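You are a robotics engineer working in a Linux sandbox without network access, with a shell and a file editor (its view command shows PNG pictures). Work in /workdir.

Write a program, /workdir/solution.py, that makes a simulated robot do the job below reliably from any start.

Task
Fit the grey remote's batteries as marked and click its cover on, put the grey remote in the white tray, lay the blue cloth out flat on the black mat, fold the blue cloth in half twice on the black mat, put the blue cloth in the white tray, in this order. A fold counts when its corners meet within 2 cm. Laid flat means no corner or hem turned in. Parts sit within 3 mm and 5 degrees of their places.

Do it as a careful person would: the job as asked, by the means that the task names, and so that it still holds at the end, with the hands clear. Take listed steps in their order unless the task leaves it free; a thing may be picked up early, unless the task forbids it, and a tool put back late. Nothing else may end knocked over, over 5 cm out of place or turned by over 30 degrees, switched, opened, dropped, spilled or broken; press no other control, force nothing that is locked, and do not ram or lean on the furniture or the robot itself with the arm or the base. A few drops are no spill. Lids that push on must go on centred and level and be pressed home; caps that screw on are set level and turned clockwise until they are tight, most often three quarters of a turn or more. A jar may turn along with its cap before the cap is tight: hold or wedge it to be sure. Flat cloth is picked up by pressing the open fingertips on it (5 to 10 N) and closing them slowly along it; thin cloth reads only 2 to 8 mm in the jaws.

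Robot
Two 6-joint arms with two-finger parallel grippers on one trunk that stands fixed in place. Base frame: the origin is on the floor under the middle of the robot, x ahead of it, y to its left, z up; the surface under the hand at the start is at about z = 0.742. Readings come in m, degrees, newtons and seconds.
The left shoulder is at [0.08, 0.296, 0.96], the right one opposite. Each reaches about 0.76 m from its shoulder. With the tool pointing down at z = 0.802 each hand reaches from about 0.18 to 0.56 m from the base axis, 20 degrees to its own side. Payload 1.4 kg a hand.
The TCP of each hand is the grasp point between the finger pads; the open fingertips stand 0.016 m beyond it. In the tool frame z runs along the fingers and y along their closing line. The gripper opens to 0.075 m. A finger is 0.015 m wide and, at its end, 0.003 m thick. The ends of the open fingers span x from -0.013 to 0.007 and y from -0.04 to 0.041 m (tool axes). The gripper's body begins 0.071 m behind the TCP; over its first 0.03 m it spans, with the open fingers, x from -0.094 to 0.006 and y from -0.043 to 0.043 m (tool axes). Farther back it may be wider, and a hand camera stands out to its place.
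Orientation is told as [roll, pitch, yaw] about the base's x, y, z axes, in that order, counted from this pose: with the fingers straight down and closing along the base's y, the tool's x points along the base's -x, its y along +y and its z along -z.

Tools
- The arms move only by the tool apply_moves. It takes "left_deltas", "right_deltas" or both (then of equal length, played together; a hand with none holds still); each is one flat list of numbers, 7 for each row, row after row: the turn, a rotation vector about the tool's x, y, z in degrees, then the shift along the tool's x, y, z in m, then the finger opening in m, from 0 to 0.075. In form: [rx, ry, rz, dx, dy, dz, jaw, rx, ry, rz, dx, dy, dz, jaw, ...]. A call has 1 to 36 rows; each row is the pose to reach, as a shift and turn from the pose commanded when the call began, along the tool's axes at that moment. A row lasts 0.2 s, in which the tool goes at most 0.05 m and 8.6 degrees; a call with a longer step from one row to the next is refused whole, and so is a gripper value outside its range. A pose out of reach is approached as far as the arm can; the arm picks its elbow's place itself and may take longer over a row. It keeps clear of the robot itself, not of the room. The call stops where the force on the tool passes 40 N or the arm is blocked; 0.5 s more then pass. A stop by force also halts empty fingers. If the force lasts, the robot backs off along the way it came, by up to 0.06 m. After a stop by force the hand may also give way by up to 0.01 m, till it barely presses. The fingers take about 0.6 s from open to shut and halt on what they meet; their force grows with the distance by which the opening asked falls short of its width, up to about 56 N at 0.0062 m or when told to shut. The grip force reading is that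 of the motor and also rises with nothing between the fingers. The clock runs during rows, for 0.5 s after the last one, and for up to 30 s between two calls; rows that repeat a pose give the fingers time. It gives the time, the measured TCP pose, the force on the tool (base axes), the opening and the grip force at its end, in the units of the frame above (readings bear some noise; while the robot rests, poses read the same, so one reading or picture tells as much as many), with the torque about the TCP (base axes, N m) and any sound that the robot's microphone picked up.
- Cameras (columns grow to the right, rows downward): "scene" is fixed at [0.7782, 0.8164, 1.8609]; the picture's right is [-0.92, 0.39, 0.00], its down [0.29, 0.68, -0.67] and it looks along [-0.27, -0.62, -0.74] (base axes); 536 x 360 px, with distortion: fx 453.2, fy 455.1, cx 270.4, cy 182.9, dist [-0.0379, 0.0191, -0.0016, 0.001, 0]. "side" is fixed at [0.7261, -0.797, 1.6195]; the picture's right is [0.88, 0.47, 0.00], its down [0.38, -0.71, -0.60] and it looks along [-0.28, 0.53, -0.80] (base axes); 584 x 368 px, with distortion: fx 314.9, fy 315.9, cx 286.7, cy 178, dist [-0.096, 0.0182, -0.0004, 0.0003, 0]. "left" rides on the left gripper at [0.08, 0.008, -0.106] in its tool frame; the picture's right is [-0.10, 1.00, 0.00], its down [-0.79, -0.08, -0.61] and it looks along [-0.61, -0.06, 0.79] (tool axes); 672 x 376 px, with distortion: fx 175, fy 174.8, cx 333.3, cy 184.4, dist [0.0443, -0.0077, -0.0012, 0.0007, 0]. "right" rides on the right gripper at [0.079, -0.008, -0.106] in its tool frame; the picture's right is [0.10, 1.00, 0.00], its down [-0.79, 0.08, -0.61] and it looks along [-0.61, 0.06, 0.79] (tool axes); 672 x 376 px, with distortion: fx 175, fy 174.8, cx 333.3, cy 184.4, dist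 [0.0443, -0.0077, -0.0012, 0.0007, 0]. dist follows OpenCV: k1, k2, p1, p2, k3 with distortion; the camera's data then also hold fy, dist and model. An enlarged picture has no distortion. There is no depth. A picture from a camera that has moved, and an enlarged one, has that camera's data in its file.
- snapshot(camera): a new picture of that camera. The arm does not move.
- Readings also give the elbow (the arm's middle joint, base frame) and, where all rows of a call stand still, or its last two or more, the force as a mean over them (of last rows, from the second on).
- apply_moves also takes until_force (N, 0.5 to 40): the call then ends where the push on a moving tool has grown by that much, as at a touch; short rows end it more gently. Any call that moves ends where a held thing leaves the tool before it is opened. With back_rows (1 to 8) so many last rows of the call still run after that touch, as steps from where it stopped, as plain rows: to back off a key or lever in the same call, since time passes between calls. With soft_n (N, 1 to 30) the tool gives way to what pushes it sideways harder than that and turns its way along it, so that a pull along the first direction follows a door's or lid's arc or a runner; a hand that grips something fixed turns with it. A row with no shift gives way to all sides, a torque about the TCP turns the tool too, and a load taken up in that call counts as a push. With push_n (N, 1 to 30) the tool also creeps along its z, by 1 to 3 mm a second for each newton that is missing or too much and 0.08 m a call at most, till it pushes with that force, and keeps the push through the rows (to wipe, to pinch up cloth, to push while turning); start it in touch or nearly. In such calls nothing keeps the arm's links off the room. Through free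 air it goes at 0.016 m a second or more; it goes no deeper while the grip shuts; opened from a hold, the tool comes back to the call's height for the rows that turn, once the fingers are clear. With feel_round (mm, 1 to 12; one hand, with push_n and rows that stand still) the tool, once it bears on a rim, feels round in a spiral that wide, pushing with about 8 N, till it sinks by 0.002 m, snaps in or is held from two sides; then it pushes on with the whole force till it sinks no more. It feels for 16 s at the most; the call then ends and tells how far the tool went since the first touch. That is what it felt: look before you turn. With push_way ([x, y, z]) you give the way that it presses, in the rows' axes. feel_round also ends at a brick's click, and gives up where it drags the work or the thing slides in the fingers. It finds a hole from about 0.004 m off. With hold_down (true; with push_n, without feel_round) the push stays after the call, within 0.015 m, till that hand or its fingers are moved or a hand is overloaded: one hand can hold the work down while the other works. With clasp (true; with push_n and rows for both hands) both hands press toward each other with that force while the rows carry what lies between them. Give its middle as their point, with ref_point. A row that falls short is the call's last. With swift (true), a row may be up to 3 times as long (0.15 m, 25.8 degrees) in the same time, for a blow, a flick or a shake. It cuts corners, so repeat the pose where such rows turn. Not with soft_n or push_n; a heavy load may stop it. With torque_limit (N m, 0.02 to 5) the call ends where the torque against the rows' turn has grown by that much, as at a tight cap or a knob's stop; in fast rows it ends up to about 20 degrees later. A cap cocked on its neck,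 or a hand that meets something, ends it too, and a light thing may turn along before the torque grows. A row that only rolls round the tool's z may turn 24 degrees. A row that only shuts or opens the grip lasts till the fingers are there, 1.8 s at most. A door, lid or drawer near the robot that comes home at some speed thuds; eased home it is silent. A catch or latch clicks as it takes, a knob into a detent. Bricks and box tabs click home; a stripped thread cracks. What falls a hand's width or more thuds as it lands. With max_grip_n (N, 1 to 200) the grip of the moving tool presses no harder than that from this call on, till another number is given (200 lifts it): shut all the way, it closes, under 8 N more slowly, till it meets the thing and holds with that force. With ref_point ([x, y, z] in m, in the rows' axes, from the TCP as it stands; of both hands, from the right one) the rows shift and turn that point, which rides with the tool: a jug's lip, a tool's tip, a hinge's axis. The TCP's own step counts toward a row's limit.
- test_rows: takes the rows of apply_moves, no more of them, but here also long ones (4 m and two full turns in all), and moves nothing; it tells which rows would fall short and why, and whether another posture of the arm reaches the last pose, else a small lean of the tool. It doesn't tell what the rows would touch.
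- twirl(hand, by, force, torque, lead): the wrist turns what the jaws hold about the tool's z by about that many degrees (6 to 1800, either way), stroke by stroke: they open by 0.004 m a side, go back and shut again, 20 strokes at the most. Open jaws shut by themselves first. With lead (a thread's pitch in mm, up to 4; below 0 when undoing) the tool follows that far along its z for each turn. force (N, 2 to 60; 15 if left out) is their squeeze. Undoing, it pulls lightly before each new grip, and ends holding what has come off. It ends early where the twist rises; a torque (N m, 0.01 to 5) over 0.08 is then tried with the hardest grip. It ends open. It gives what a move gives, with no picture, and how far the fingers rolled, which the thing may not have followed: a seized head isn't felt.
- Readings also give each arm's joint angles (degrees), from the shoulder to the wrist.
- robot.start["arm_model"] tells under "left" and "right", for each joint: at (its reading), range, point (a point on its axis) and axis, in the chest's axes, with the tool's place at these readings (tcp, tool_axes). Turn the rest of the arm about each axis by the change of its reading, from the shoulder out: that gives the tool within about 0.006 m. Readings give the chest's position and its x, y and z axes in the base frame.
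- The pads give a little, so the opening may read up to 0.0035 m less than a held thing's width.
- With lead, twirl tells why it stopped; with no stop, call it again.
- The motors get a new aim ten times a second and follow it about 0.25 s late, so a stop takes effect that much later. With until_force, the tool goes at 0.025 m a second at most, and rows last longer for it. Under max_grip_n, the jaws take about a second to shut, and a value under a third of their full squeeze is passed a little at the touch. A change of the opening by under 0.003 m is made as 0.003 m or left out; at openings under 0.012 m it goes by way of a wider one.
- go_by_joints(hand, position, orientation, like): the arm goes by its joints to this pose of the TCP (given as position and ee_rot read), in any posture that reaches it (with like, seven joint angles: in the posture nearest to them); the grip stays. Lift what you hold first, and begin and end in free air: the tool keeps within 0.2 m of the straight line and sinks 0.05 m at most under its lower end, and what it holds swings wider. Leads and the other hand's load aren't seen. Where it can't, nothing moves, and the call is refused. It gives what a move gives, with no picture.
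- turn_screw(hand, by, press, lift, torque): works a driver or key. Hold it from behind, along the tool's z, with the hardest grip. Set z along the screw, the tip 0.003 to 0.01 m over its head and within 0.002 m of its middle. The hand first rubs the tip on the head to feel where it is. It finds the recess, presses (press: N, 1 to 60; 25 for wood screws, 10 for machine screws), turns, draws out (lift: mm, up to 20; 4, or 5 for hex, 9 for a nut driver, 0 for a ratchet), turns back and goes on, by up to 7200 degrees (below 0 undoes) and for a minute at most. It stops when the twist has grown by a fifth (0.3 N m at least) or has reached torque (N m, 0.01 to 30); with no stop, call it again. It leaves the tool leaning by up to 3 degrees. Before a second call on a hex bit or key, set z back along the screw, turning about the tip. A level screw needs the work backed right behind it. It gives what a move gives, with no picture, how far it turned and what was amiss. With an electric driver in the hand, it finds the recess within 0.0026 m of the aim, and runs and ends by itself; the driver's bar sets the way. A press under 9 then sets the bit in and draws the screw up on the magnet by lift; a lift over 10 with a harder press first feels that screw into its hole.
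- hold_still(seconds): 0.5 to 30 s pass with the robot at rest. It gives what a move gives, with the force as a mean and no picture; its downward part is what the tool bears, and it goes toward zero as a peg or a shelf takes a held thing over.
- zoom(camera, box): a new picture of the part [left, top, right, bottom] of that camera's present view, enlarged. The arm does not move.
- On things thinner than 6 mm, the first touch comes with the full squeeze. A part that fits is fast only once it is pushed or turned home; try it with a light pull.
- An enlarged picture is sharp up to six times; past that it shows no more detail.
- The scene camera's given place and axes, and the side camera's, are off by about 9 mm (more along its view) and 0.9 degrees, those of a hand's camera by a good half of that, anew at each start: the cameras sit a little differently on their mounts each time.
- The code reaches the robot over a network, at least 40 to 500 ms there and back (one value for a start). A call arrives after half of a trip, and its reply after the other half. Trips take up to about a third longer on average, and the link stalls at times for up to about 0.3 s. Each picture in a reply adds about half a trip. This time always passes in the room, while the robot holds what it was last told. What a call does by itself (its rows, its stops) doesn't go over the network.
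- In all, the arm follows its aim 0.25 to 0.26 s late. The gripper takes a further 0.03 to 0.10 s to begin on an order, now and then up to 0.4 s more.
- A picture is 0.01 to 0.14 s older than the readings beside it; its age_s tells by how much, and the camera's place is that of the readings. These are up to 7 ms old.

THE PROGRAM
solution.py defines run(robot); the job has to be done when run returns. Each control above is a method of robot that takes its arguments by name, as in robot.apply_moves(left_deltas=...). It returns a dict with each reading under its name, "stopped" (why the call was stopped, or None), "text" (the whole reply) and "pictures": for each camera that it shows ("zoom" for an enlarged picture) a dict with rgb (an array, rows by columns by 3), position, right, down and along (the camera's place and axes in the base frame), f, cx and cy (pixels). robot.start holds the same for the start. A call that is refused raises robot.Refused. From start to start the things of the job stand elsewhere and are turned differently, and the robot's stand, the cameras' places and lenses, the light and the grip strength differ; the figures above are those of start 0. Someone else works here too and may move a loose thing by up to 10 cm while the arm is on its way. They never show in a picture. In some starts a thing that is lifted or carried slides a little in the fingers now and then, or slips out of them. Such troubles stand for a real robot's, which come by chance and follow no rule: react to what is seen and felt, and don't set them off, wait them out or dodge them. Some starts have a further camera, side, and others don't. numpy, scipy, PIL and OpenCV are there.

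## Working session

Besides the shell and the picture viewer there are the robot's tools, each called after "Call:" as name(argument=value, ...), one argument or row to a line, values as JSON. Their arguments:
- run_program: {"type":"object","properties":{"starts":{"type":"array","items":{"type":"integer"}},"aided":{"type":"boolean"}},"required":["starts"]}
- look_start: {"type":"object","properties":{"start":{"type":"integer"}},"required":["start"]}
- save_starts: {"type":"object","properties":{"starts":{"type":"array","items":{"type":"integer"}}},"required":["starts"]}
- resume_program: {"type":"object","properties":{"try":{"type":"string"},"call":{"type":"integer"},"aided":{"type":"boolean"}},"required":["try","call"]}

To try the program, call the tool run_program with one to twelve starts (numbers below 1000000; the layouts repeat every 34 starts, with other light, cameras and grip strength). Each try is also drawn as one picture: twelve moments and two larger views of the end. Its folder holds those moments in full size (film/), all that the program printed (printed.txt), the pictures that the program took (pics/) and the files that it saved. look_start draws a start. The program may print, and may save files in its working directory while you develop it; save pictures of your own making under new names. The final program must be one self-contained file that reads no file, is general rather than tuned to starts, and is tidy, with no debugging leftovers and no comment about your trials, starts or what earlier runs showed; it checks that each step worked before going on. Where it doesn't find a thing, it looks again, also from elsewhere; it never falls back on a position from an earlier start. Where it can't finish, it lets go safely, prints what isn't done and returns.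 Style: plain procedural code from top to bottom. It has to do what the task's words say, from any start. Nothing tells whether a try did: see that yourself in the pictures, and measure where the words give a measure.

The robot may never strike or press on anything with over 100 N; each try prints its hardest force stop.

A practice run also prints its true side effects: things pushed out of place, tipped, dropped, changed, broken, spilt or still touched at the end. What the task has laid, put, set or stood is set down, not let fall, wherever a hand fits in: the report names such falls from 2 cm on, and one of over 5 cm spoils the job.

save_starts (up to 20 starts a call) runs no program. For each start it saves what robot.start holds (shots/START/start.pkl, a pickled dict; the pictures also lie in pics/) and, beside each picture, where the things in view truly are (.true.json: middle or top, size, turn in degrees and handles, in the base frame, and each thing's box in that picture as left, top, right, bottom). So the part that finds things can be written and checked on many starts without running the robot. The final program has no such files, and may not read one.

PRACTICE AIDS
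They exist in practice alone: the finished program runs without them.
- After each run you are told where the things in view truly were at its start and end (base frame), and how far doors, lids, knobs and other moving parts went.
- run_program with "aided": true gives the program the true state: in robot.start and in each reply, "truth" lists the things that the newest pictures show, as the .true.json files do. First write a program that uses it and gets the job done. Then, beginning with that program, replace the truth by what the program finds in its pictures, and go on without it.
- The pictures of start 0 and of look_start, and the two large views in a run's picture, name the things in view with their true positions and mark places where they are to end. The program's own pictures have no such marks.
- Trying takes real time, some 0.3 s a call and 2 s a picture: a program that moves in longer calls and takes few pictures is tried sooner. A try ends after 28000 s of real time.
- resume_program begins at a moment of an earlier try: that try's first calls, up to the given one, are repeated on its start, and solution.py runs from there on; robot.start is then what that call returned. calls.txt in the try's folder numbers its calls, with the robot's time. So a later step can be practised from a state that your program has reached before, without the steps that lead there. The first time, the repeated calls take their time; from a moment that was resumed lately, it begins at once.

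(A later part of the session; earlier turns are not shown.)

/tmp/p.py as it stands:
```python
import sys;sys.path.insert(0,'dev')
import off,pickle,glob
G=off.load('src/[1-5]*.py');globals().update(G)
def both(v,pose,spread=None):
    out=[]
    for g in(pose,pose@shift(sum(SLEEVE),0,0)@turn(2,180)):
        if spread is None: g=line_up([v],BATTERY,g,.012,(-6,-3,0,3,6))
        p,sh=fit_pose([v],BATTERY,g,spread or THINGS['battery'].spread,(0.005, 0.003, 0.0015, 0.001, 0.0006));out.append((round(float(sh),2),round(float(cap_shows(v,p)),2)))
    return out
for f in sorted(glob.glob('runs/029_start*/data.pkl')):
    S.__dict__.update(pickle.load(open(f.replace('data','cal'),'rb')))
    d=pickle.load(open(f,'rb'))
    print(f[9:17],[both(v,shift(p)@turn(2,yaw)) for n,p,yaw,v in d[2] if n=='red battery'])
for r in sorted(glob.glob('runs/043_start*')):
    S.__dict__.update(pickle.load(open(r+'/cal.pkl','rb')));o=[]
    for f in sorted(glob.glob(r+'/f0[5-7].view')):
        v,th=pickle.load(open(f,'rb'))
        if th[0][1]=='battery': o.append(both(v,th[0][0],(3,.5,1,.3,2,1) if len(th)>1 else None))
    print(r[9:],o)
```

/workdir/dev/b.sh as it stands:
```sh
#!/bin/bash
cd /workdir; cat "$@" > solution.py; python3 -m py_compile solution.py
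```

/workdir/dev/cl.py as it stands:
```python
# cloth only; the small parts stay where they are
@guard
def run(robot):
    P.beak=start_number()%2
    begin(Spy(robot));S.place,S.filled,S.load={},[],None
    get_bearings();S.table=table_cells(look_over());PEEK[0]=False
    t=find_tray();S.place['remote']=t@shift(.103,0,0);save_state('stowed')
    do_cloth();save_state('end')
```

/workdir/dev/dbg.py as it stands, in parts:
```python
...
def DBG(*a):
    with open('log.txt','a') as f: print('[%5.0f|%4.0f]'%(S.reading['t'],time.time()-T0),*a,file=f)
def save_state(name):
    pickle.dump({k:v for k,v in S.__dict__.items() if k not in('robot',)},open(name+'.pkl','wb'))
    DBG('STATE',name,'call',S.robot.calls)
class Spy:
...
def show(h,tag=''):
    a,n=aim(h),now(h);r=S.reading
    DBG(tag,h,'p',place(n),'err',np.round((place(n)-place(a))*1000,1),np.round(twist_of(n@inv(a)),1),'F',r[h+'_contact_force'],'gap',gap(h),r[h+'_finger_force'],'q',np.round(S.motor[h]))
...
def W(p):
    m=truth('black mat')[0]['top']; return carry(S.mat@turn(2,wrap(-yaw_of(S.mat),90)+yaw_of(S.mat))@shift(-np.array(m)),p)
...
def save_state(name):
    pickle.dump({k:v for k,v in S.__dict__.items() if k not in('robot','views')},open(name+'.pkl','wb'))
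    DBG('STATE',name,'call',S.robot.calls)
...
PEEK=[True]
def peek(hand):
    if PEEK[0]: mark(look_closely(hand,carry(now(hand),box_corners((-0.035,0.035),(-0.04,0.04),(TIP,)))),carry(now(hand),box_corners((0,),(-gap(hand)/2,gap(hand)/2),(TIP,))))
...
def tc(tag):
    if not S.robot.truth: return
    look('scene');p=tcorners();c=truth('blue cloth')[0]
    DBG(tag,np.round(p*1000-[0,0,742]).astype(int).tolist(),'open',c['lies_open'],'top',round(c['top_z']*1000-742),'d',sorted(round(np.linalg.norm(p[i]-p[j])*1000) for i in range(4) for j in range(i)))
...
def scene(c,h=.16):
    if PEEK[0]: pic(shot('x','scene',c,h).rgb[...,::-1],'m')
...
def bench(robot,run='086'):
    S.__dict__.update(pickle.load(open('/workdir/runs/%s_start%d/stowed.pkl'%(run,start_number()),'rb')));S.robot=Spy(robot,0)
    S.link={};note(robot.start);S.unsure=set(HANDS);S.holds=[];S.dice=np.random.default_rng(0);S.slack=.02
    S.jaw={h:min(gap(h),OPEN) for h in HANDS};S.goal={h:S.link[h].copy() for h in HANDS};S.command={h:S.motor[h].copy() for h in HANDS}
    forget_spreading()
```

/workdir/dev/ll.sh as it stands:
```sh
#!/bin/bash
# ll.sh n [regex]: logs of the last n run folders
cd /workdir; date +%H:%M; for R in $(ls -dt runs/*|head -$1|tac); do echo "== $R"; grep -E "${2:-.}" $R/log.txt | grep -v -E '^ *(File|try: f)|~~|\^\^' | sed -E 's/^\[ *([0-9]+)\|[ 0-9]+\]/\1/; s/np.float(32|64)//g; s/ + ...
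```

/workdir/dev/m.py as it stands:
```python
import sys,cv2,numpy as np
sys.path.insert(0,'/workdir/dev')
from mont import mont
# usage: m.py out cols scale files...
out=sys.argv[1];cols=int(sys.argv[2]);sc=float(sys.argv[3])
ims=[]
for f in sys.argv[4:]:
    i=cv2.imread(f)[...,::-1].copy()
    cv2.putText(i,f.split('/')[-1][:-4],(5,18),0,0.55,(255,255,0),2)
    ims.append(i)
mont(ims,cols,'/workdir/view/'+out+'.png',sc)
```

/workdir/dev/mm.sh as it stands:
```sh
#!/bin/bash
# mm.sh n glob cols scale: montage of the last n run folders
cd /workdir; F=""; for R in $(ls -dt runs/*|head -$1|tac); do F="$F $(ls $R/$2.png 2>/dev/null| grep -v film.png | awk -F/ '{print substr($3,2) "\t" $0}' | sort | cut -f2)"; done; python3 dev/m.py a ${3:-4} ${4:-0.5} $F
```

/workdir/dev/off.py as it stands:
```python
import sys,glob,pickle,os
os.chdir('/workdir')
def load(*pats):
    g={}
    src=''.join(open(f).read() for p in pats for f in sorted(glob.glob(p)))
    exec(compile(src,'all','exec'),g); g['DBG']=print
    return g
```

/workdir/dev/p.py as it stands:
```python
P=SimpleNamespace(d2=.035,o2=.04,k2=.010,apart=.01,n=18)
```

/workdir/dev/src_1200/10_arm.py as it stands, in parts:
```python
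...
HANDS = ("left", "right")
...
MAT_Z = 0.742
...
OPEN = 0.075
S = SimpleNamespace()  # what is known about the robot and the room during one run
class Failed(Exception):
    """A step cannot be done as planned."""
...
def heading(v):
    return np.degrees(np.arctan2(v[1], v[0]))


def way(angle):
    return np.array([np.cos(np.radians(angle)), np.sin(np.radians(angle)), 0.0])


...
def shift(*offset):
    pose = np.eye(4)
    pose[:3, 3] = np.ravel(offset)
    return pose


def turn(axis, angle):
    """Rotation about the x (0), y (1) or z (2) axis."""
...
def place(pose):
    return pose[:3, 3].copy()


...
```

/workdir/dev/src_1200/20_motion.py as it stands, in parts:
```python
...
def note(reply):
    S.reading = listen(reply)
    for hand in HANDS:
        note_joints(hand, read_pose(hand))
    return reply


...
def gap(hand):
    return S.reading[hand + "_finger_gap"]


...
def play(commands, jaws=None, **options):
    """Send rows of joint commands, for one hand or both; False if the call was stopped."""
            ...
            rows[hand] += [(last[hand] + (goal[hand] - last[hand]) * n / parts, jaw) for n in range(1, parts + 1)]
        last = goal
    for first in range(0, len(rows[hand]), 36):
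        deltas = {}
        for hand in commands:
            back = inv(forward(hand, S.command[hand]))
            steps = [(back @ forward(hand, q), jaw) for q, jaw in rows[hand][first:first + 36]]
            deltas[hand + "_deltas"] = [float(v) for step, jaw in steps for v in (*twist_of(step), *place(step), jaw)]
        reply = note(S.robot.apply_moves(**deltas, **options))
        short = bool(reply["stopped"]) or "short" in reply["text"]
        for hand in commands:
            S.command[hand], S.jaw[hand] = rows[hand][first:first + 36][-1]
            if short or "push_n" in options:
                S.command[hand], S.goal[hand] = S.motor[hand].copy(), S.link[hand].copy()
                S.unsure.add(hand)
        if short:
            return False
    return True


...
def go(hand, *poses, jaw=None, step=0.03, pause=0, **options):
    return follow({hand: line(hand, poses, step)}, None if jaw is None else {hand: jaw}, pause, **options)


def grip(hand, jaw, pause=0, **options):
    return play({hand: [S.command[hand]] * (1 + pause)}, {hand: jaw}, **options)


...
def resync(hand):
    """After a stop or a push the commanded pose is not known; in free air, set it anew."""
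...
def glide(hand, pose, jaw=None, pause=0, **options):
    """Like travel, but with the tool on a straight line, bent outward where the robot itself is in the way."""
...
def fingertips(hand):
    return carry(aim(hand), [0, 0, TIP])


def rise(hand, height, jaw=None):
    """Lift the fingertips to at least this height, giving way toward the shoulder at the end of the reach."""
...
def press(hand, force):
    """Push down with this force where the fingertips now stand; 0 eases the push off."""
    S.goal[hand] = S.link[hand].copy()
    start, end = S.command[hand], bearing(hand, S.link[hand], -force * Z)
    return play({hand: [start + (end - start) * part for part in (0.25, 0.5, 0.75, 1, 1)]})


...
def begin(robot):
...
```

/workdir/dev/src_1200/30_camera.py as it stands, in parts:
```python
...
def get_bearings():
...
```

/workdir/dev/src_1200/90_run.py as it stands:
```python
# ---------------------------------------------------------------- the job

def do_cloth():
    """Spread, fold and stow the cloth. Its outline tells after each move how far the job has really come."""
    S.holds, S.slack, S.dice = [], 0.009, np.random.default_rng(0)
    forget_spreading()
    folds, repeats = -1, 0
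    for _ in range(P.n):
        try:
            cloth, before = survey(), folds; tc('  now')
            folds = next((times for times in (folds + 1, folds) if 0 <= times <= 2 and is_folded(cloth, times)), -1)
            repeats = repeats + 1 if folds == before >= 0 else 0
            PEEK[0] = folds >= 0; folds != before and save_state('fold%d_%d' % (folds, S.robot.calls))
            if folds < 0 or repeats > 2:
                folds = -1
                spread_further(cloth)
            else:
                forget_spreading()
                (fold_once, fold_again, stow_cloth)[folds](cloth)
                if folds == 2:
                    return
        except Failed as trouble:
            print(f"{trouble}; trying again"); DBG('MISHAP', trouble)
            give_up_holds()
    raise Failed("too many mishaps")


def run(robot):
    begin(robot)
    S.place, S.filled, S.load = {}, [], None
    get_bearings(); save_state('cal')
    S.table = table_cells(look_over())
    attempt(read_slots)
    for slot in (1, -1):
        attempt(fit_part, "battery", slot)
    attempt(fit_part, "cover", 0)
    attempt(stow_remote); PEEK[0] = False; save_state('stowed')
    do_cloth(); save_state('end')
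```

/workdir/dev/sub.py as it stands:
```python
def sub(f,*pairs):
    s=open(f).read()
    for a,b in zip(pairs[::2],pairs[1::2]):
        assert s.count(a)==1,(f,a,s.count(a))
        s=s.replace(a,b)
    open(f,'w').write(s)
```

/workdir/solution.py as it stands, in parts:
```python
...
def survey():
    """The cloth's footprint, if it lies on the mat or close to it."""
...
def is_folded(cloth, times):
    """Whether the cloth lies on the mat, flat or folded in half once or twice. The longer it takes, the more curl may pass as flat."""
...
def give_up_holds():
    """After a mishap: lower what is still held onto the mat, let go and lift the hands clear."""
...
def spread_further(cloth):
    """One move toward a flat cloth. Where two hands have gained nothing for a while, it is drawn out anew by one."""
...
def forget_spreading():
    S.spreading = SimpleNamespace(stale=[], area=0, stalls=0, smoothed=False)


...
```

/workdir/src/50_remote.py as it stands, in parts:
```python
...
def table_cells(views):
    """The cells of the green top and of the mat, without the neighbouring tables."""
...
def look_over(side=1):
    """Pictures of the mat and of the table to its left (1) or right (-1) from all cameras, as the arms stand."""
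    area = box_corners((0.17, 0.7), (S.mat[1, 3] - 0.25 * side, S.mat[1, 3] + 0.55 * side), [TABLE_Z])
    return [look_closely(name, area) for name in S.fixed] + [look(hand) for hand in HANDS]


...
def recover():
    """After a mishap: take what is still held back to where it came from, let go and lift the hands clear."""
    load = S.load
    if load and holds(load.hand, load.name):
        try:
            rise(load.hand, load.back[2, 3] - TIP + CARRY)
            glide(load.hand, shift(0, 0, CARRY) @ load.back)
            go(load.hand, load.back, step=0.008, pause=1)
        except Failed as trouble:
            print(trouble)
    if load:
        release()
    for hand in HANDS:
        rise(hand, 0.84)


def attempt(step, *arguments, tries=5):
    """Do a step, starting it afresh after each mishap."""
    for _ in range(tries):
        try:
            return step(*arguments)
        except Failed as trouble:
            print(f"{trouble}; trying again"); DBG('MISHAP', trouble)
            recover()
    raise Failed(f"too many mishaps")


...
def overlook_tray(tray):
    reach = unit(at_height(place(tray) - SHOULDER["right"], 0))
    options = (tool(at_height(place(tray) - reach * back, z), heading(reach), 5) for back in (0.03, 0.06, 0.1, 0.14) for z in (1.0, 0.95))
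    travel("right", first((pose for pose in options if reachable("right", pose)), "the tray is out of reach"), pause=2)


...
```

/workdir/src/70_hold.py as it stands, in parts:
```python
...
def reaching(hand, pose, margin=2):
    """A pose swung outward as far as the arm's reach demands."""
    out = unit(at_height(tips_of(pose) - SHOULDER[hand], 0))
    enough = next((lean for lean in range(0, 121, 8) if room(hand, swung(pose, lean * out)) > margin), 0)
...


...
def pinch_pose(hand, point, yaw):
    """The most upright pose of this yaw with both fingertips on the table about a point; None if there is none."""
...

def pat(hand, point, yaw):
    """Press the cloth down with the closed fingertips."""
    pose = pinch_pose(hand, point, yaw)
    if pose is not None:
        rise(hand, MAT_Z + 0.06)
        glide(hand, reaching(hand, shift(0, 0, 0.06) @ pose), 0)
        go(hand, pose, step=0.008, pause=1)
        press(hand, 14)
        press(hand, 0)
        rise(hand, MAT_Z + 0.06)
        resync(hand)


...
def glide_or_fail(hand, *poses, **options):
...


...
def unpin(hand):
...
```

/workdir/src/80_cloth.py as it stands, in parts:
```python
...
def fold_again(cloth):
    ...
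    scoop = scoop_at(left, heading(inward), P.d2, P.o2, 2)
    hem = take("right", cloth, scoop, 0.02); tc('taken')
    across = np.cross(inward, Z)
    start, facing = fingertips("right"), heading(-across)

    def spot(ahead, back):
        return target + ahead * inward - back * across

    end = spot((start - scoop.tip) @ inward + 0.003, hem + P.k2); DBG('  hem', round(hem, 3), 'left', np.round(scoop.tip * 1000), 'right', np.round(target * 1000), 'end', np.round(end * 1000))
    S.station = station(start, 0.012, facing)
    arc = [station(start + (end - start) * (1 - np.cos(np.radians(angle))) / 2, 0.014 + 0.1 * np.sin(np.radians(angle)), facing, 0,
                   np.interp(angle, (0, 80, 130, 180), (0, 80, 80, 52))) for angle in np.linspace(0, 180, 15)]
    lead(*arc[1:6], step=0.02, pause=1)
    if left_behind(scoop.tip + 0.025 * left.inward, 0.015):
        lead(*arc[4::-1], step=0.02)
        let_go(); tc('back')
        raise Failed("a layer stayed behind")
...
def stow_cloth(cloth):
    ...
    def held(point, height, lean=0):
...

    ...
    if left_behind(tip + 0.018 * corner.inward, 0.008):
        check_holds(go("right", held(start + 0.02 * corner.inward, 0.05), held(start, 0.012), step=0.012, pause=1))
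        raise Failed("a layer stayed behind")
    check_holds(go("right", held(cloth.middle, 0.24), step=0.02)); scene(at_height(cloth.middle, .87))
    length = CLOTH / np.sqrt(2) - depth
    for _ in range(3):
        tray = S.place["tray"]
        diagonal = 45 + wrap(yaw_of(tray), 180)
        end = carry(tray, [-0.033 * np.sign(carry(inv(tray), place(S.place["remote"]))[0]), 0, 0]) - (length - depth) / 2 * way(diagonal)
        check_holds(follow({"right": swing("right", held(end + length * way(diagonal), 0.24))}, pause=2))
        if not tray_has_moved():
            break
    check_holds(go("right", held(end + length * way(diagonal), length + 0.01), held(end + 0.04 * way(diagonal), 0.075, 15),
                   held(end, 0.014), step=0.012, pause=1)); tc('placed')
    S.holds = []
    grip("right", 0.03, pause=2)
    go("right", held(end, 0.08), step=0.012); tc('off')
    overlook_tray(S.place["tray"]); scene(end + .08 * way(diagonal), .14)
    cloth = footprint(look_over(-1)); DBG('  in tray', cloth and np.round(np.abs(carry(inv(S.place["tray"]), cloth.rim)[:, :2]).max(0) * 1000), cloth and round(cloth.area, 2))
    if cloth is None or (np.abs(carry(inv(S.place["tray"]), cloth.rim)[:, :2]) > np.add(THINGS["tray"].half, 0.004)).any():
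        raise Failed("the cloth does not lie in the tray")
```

View /workdir/view/a.png

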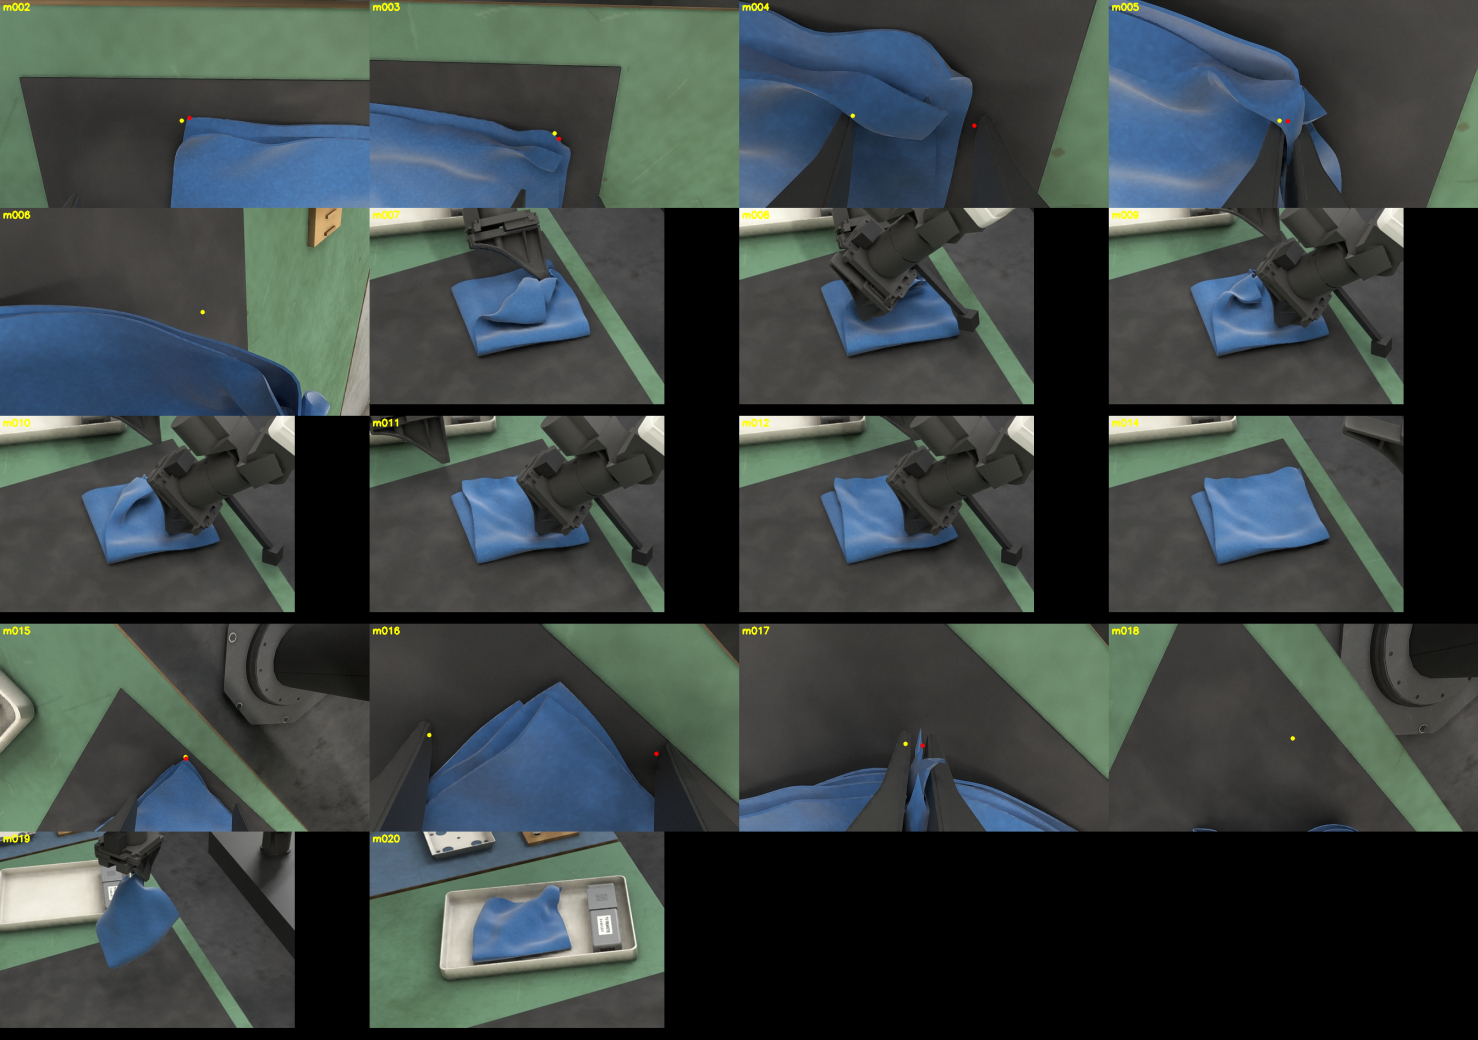

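```bash
cd /workdir
cat > dev/x.py <<'E'
def splay(hand, point, yaw, opening, force=7):
    pose = pinch_pose(hand, point, yaw)
    rise(hand, MAT_Z + 0.06)
    glide(hand, reaching(hand, shift(0, 0, 0.06) @ pose), opening)
    glide_or_fail(hand, shift(0, 0, 0.014) @ pose, step=0.012, pause=1); peek(hand)
    glide_or_fail(hand, shift(0, 0, -0.001) @ pose, step=0.005, pause=1)
    press(hand, force); peek(hand); show(hand,'pressed')
    jaws = np.linspace(opening, OPEN, 10)
    play({hand: [S.command[hand]] * len(jaws)}, {hand: jaws}); peek(hand); show(hand,'opened')
    press(hand, 0)
    rise(hand, MAT_Z + 0.07)
    resync(hand); peek(hand)
@guard
def run(robot):
    bench(robot);S.place['tray']=shift(.5082,-.4643,.7403)@turn(2,165.76);tc('now')
    d=way(45-14.24);pinch=W(np.array([.448,-.538,.744]))+.022*d
    splay('right',pinch+.028*d,heading(d),.03);tc('splayed')
    splay('right',pinch+.003*d,heading(d),.014);tc('splayed')
    pat('right',pinch-.012*d,heading(d));tc('patted');peek('right')
    overlook_tray(S.place['tray']);scene(pinch+.06*d,.12)
E
dev/b.sh src/[1-9]*.py dev/dbg.py dev/p.py dev/x.py
```

```text
(no output)
```

Call:
resume_program(
  try="099_start22",
  call=630,
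  aided=true,
)

```text
start 22: the program ran to its end; ended at 1129 s after 35 calls; force stops 0; side effects: none; picture: runs/100_start22/film.png
truly, at the start (base frame, m): grey remote middle [0.497, 0.28, 0.751], turned -86.0 degrees; red battery middle [0.534, 0.415, 0.747], turned 0.0 degrees; red battery middle [0.373, 0.279, 0.755], turned -83.0 degrees; battery cover middle [0.367, 0.191, 0.746], turned -168.0 degrees; white tray top [0.51, -0.47, 0.744], turned -105.0 degrees; blue cloth middle [0.651, 0.352, 0.758], its own corners [[0.517, 0.35, 0.741], [0.598, 0.25, 0.741], [0.726, 0.361, 0.741], [0.595, 0.432, 0.749]], 30% lying open; black mat top [0.536, -0.08, 0.742], turned -90.0 degrees; battery rest middle [0.353, 0.277, 0.745], turned -83.0 degrees
truly, at the end (base frame, m): grey remote middle [0.406, -0.445, 0.755], turned 75.0 degrees; battery cover middle [0.396, -0.486, 0.761], turned 76.0 degrees; white tray top [0.511, -0.473, 0.744], turned -104.0 degrees; blue cloth middle [0.547, -0.504, 0.751], its own corners [[0.459, -0.564, 0.754], [0.476, -0.568, 0.746], [0.479, -0.569, 0.745], [0.466, -0.565, 0.754]], 25% lying open; black mat top [0.536, -0.08, 0.742], turned -90.0 degrees; white tray middle [0.511, -0.473, 0.752], turned -104.0 degrees; battery rest middle [0.352, 0.277, 0.745], turned -83.0 degrees; round lens middle [0.436, -0.755, 0.758], turned -90.0 degrees; round lens middle [0.386, -0.755, 0.758], turned -90.0 degrees; round lens middle [0.436, -0.795, 0.758], turned -90.0 degrees; round lens middle [0.386, -0.795, 0.758], turned -90.0 degrees; round lens middle [0.436, -0.835, 0.758], turned -90.0 degrees; round lens middle [0.386, -0.835, 0.758], turned -90.0 degrees; small white reflector middle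 [0.576, -0.845, 0.749], turned -90.0 degrees
```

```bash
cd /workdir; dev/ll.sh 1; dev/mm.sh 1 '[m]*' 4 0.55
```

```text
12:16
== runs/100_start22
1075 now [[445,-530,27],[462,-536,24],[473,-536,3],[453,-526,29]] open 0.23 top 39 d [9,14,18,24,34,37]
1085 pressed right p [ 0.4881 -0.5038 0.7624] err [-0.4 0.3 -2.1] [ 0.1 0.2 -0. ] F [4.1,-1.1,9.6] gap 0.0302 0.4 q [-22. 62. 60. 55. 91. -50.]
1088 opened right p [ 0.4833 -0.5017 0.7624] err [-5.2 2.4 -2.1] [0.4 1.3 0. ] F [2.3,0.9,11.5] gap 0.0749 0 q [-22. 62. 60. 56. 91. -50.]
1092 splayed [[449,-545,7],[467,-553,4],[464,-550,3],[455,-538,8]] open 0.25 top 26 d [4,9,16,16,20,20]
1100 pressed right p [ 0.4671 -0.5181 0.7619] err [-0.5 0.4 -1.7] [0.1 0.2 0. ] F [-1.9,0,9.4] gap 0.014 0.2 q [-25. 58. 67. 52. 91. -53.]
1110 opened right p [ 0.461 -0.513 0.7628] err [-6.5 5.5 -0.9] [1.1 1.8 0.1] F [-2.9,2.4,11.3] gap 0.0749 0.1 q [-25. 58. 67. 54. 91. -53.]
1114 splayed [[456,-556,12],[473,-560,4],[476,-561,3],[463,-557,12]] open 0.25 top 24 d [3,7,13,16,19,22]
1125 patted [[456,-556,12],[473,-560,4],[476,-561,3],[463,-557,12]] open 0.25 top 24 d [3,7,13,16,19,22]
```

View /workdir/view/a.png

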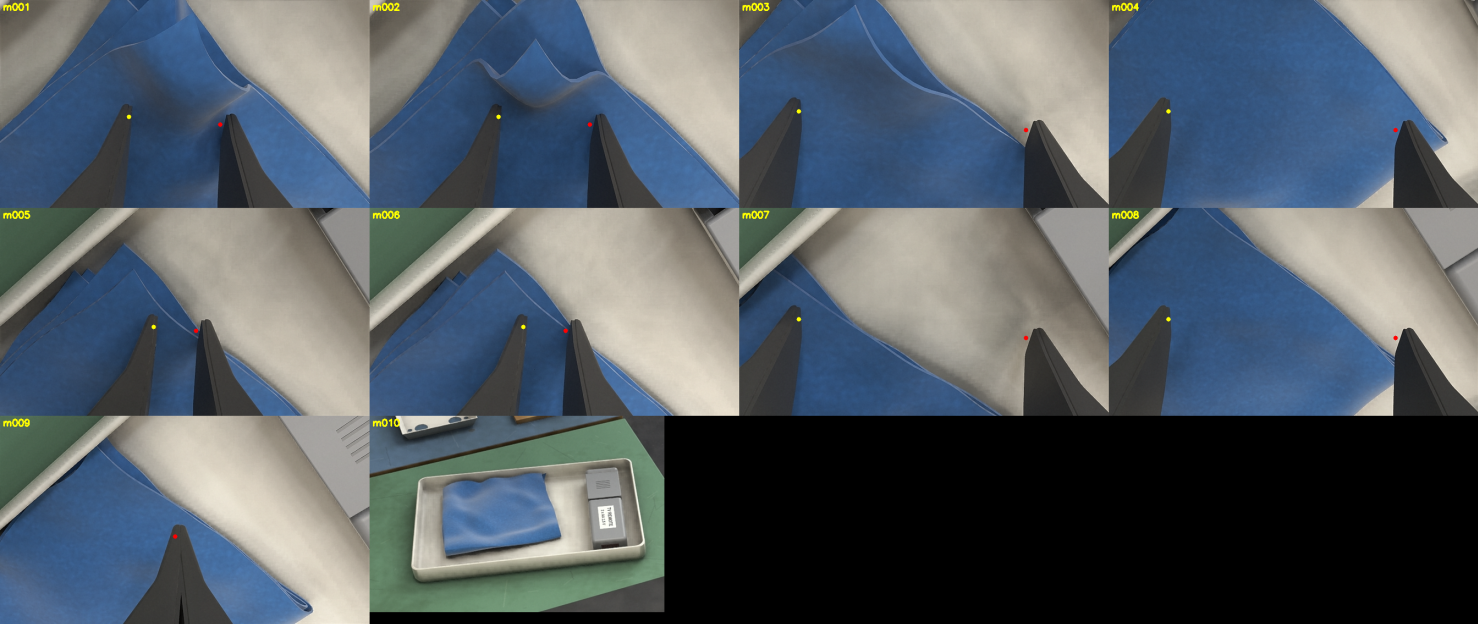

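```bash
cd /workdir
cat > dev/e13.py <<'E'
from sub import sub
f='/workdir/src/80_cloth.py'
sub(f,"@ inward + 0.003, hem","@ inward + 0.009, hem")
sub(f,"place(S.place[\"remote\"]))[0]), 0, 0]) - (length - depth) / 2 * way(diagonal)","place(S.place[\"remote\"]))[0]), 0, 0]) - (length - depth) / 2 * way(diagonal) + 0.006 * Y")
sub(f,'''    go("right", held(end, 0.08), step=0.012); tc('off')
''','''    glide_or_fail("right", held(end, 0.06), step=0.012); tc('off')
    splay("right", held(end + 0.026 * way(diagonal), -0.001)); tc('splayed')
''')
sub('/workdir/src/70_hold.py','''def pat(hand, point, yaw):
    """Press the cloth down with the closed fingertips."""
    pose = pinch_pose(hand, point, yaw)
    if pose is not None:
        rise(hand, MAT_Z + 0.06)
        glide(hand, reaching(hand, shift(0, 0, 0.06) @ pose), 0)
        go(hand, pose, step=0.008, pause=1)
        press(hand, 14)
        press(hand, 0)
        rise(hand, MAT_Z + 0.06)
        resync(hand)
''','''def splay(hand, pose):
    """Flatten the ridge that a pinch has left: press on either side of it and open the fingers."""
    glide_or_fail(hand, shift(0, 0, 0.05) @ pose, shift(0, 0, 0.015) @ pose, jaw=0.03, step=0.012, pause=1)
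    glide_or_fail(hand, pose, step=0.005, pause=1)
    press(hand, 7)
    play({hand: [S.command[hand]] * 10}, {hand: np.linspace(0.03, OPEN, 10)})
    unpin(hand)
''')
sub('/workdir/src/20_motion.py','''        reply = note(S.robot.apply_moves(**deltas, **options))
''','''        try:
            reply = note(S.robot.apply_moves(**deltas, **options))
        except S.robot.Refused as refusal:
            raise Failed(f"a move was refused: {refusal}") from refusal
''')
s=open('/workdir/src/90_run.py').read()
s=s[:s.index('def run(robot)')].replace("except Failed as trouble:","except MISHAPS as trouble:").replace("DBG('MISHAP', trouble)","DBG('MISHAP', trouble if isinstance(trouble, Failed) else traceback.format_exc())")+'''def look_round():
    get_bearings(); save_state('cal')
    S.table = table_cells(look_over())


def run(robot):
    begin(robot)
    S.place, S.filled, S.load, S.holds = {}, [], None, []
    left_to_do = ["fit the batteries", "click the cover on", "put the remote in the tray", "spread, fold and stow the cloth"]
    try:
        attempt(look_round)
        attempt(read_slots)
        for slot in (1, -1):
            attempt(fit_part, "battery", slot)
        left_to_do.pop(0)
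        attempt(fit_part, "cover", 0)
        left_to_do.pop(0)
        attempt(stow_remote); PEEK[0] = False; save_state('stowed')
        left_to_do.pop(0)
        do_cloth(); save_state('end')
        left_to_do.pop(0)
    except MISHAPS as trouble:
        print(f"{trouble}; giving up"); DBG('GIVING UP', traceback.format_exc())
    try:
        for hand in HANDS:
            grip(hand, max(gap(hand), 0.03))
            rise(hand, 0.88)
    except MISHAPS as trouble:
        print(trouble)
    print("not done: " + ", ".join(left_to_do) if left_to_do else "done")
'''
open('/workdir/src/90_run.py','w').write(s)
sub('/workdir/src/50_remote.py','''            return step(*arguments)
        except Failed as trouble:
            print(f"{trouble}; trying again"); DBG('MISHAP', trouble)''','''            return step(*arguments)
        except MISHAPS as trouble:
            print(f"{trouble}; trying again"); DBG('MISHAP', trouble if isinstance(trouble, Failed) else traceback.format_exc())''')
sub('/workdir/src/50_remote.py','f"too many mishaps"','"too many mishaps"')
E
cd dev; python3 e13.py; cd ..; sed -n 1,94p src/10_arm.py; sed -n '/^def get_bearings/,$p' src/30_camera.py
```

```text
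"""Fit the remote's batteries and cover, then spread, fold and stow the cloth.

Poses are 4 x 4 matrices in the base frame, lengths are metres and angles degrees.
"""
from itertools import permutations, product, takewhile
from types import SimpleNamespace

import cv2
import numpy as np
from scipy.ndimage import map_coordinates
from scipy.optimize import least_squares
from scipy.spatial.transform import Rotation

HANDS = ("left", "right")
SIDE = {"left": 1, "right": -1}
OTHER = {"left": "right", "right": "left"}
X, Y, Z = np.eye(3)

MAT_Z = 0.742
TABLE_Z = 0.740
MAT_SIZE = 0.42
TIP = 0.016  # the fingertips stand this far beyond the TCP
OPEN = 0.075

S = SimpleNamespace()  # what is known about the robot and the room during one run


class Failed(Exception):
    """A step cannot be done as planned."""


# ---------------------------------------------------------------- geometry

def unit(v):
    return np.asarray(v, float) / (np.linalg.norm(v, axis=-1, keepdims=True) + 1e-12)


def wrap(angle, period=360):
    return (angle + period / 2) % period - period / 2


def heading(v):
    return np.degrees(np.arctan2(v[1], v[0]))


def way(angle):
    return np.array([np.cos(np.radians(angle)), np.sin(np.radians(angle)), 0.0])


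def at_height(point, z):
    return np.array([point[0], point[1], z])


def shift(*offset):
    pose = np.eye(4)
    pose[:3, 3] = np.ravel(offset)
    return pose


def turn(axis, angle):
    """Rotation about the x (0), y (1) or z (2) axis."""
    c, s = np.cos(np.radians(angle)), np.sin(np.radians(angle))
    i, j = (axis + 1) % 3, (axis + 2) % 3
    pose = np.eye(4)
    pose[i, i], pose[i, j], pose[j, i], pose[j, j] = c, -s, s, c
    return pose


def twist(vector):
    pose = np.eye(4)
    pose[:3, :3] = cv2.Rodrigues(np.radians(np.asarray(vector, float)))[0]
    return pose


def twist_of(pose):
    return Rotation.from_matrix(pose[:3, :3]).as_rotvec(degrees=True)


def nudge(step):
    """Pose from three shifts in mm and a rotation vector in degrees."""
    return shift(np.asarray(step[:3]) / 1000) @ twist(step[3:6])


def inv(pose):
    return np.linalg.inv(pose)


def carry(pose, points):
    return np.asarray(points) @ pose[:3, :3].T + pose[:3, 3]


def place(pose):
    return pose[:3, 3].copy()

def get_bearings():
    for hand in HANDS:
        resync(hand)
    follow({hand: swing(hand, tool([0.27, 0.42 * SIDE[hand], 1.0], 10 * SIDE[hand], 10)) for hand in HANDS}, pause=2)
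    if not find_mat([look(name) for name in S.fixed]):
        raise Failed("the black mat was not found")
    for hand in ("right", "left"):
        calibrate(hand)
        park(hand)
```

```bash
cd /workdir; cat > dev/e13.py <<'E'
from sub import sub
sub('/workdir/src/10_arm.py','''    """A step cannot be done as planned."""
''','''    """A step cannot be done as planned."""


MISHAPS = Failed, ValueError, IndexError, cv2.error  # a picture that shows nothing of use also upsets the sums
''')
sub('/workdir/src/50_remote.py','''    for _ in range(tries):
        try:
            return step(*arguments)''','''    for again in range(tries):
        try:
            if again:
                recover()
            return step(*arguments)''')
sub('/workdir/src/50_remote.py','''traceback.format_exc())
            recover()
''','''traceback.format_exc())
''')
open('/workdir/src/90_run.py','w').write('''# ---------------------------------------------------------------- the job

def do_cloth():
    """Spread, fold and stow the cloth. Its outline tells after each move how far the job has really come."""
    S.slack, S.dice = 0.009, np.random.default_rng(0)
    forget_spreading()
    folds, repeats, upset = -1, 0, False
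    for _ in range(P.n):
        try:
            if upset:
                upset = False
                give_up_holds()
            cloth, before = survey(), folds; tc('  now')
            folds = next((times for times in (folds + 1, folds) if 0 <= times <= 2 and is_folded(cloth, times)), -1)
            repeats = repeats + 1 if folds == before >= 0 else 0
            PEEK[0] = folds >= 0; folds != before and save_state('fold%d_%d' % (folds, S.robot.calls))
            if folds < 0 or repeats > 2:
                folds = -1
                spread_further(cloth)
            else:
                forget_spreading()
                (fold_once, fold_again, stow_cloth)[folds](cloth)
                if folds == 2:
                    return
        except MISHAPS as trouble:
            print(f"{trouble}; trying again"); DBG('MISHAP', trouble if isinstance(trouble, Failed) else traceback.format_exc())
            upset = True
    raise Failed("too many mishaps")


def look_round():
    get_bearings(); save_state('cal')
    S.table = table_cells(look_over())


def run(robot):
    begin(robot)
    S.place, S.filled, S.load, S.holds = {}, [], None, []
    to_do = ["fit the batteries", "click the cover on", "put the remote in the tray", "spread, fold and stow the cloth"]
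    try:
        attempt(look_round)
        attempt(read_slots)
        for slot in (1, -1):
            attempt(fit_part, "battery", slot)
        to_do.pop(0)
        attempt(fit_part, "cover", 0)
        to_do.pop(0)
        attempt(stow_remote); PEEK[0] = False; save_state('stowed')
        to_do.pop(0)
        do_cloth(); save_state('end')
        print("done")
    except MISHAPS as trouble:
        print(f"{trouble}; not done: {', '.join(to_do)}"); DBG('GIVING UP', traceback.format_exc())
        for let_go_safely in (recover, give_up_holds):
            try:
                let_go_safely()
            except MISHAPS as trouble:
                print(trouble)
''')
E
cd dev; python3 e13.py; cd ..; cat > dev/full.py <<'E'
_run=run
@guard
def run(robot):
    _run(Spy(robot))
E
sed -i '/P.beak/d; s/S.place,S.filled,S.load={},\[\],None/S.place,S.filled,S.load,S.holds={},[],None,[]/' dev/cl.py
echo "P=SimpleNamespace(d2=.035,o2=.04,k2=.010,apart=.01,n=20)" > dev/p.py; dev/b.sh src/[1-9]*.py dev/dbg.py dev/p.py dev/full.py; python3 -m pyflakes solution.py 2>/dev/null | head
```

```text
(no output)
```

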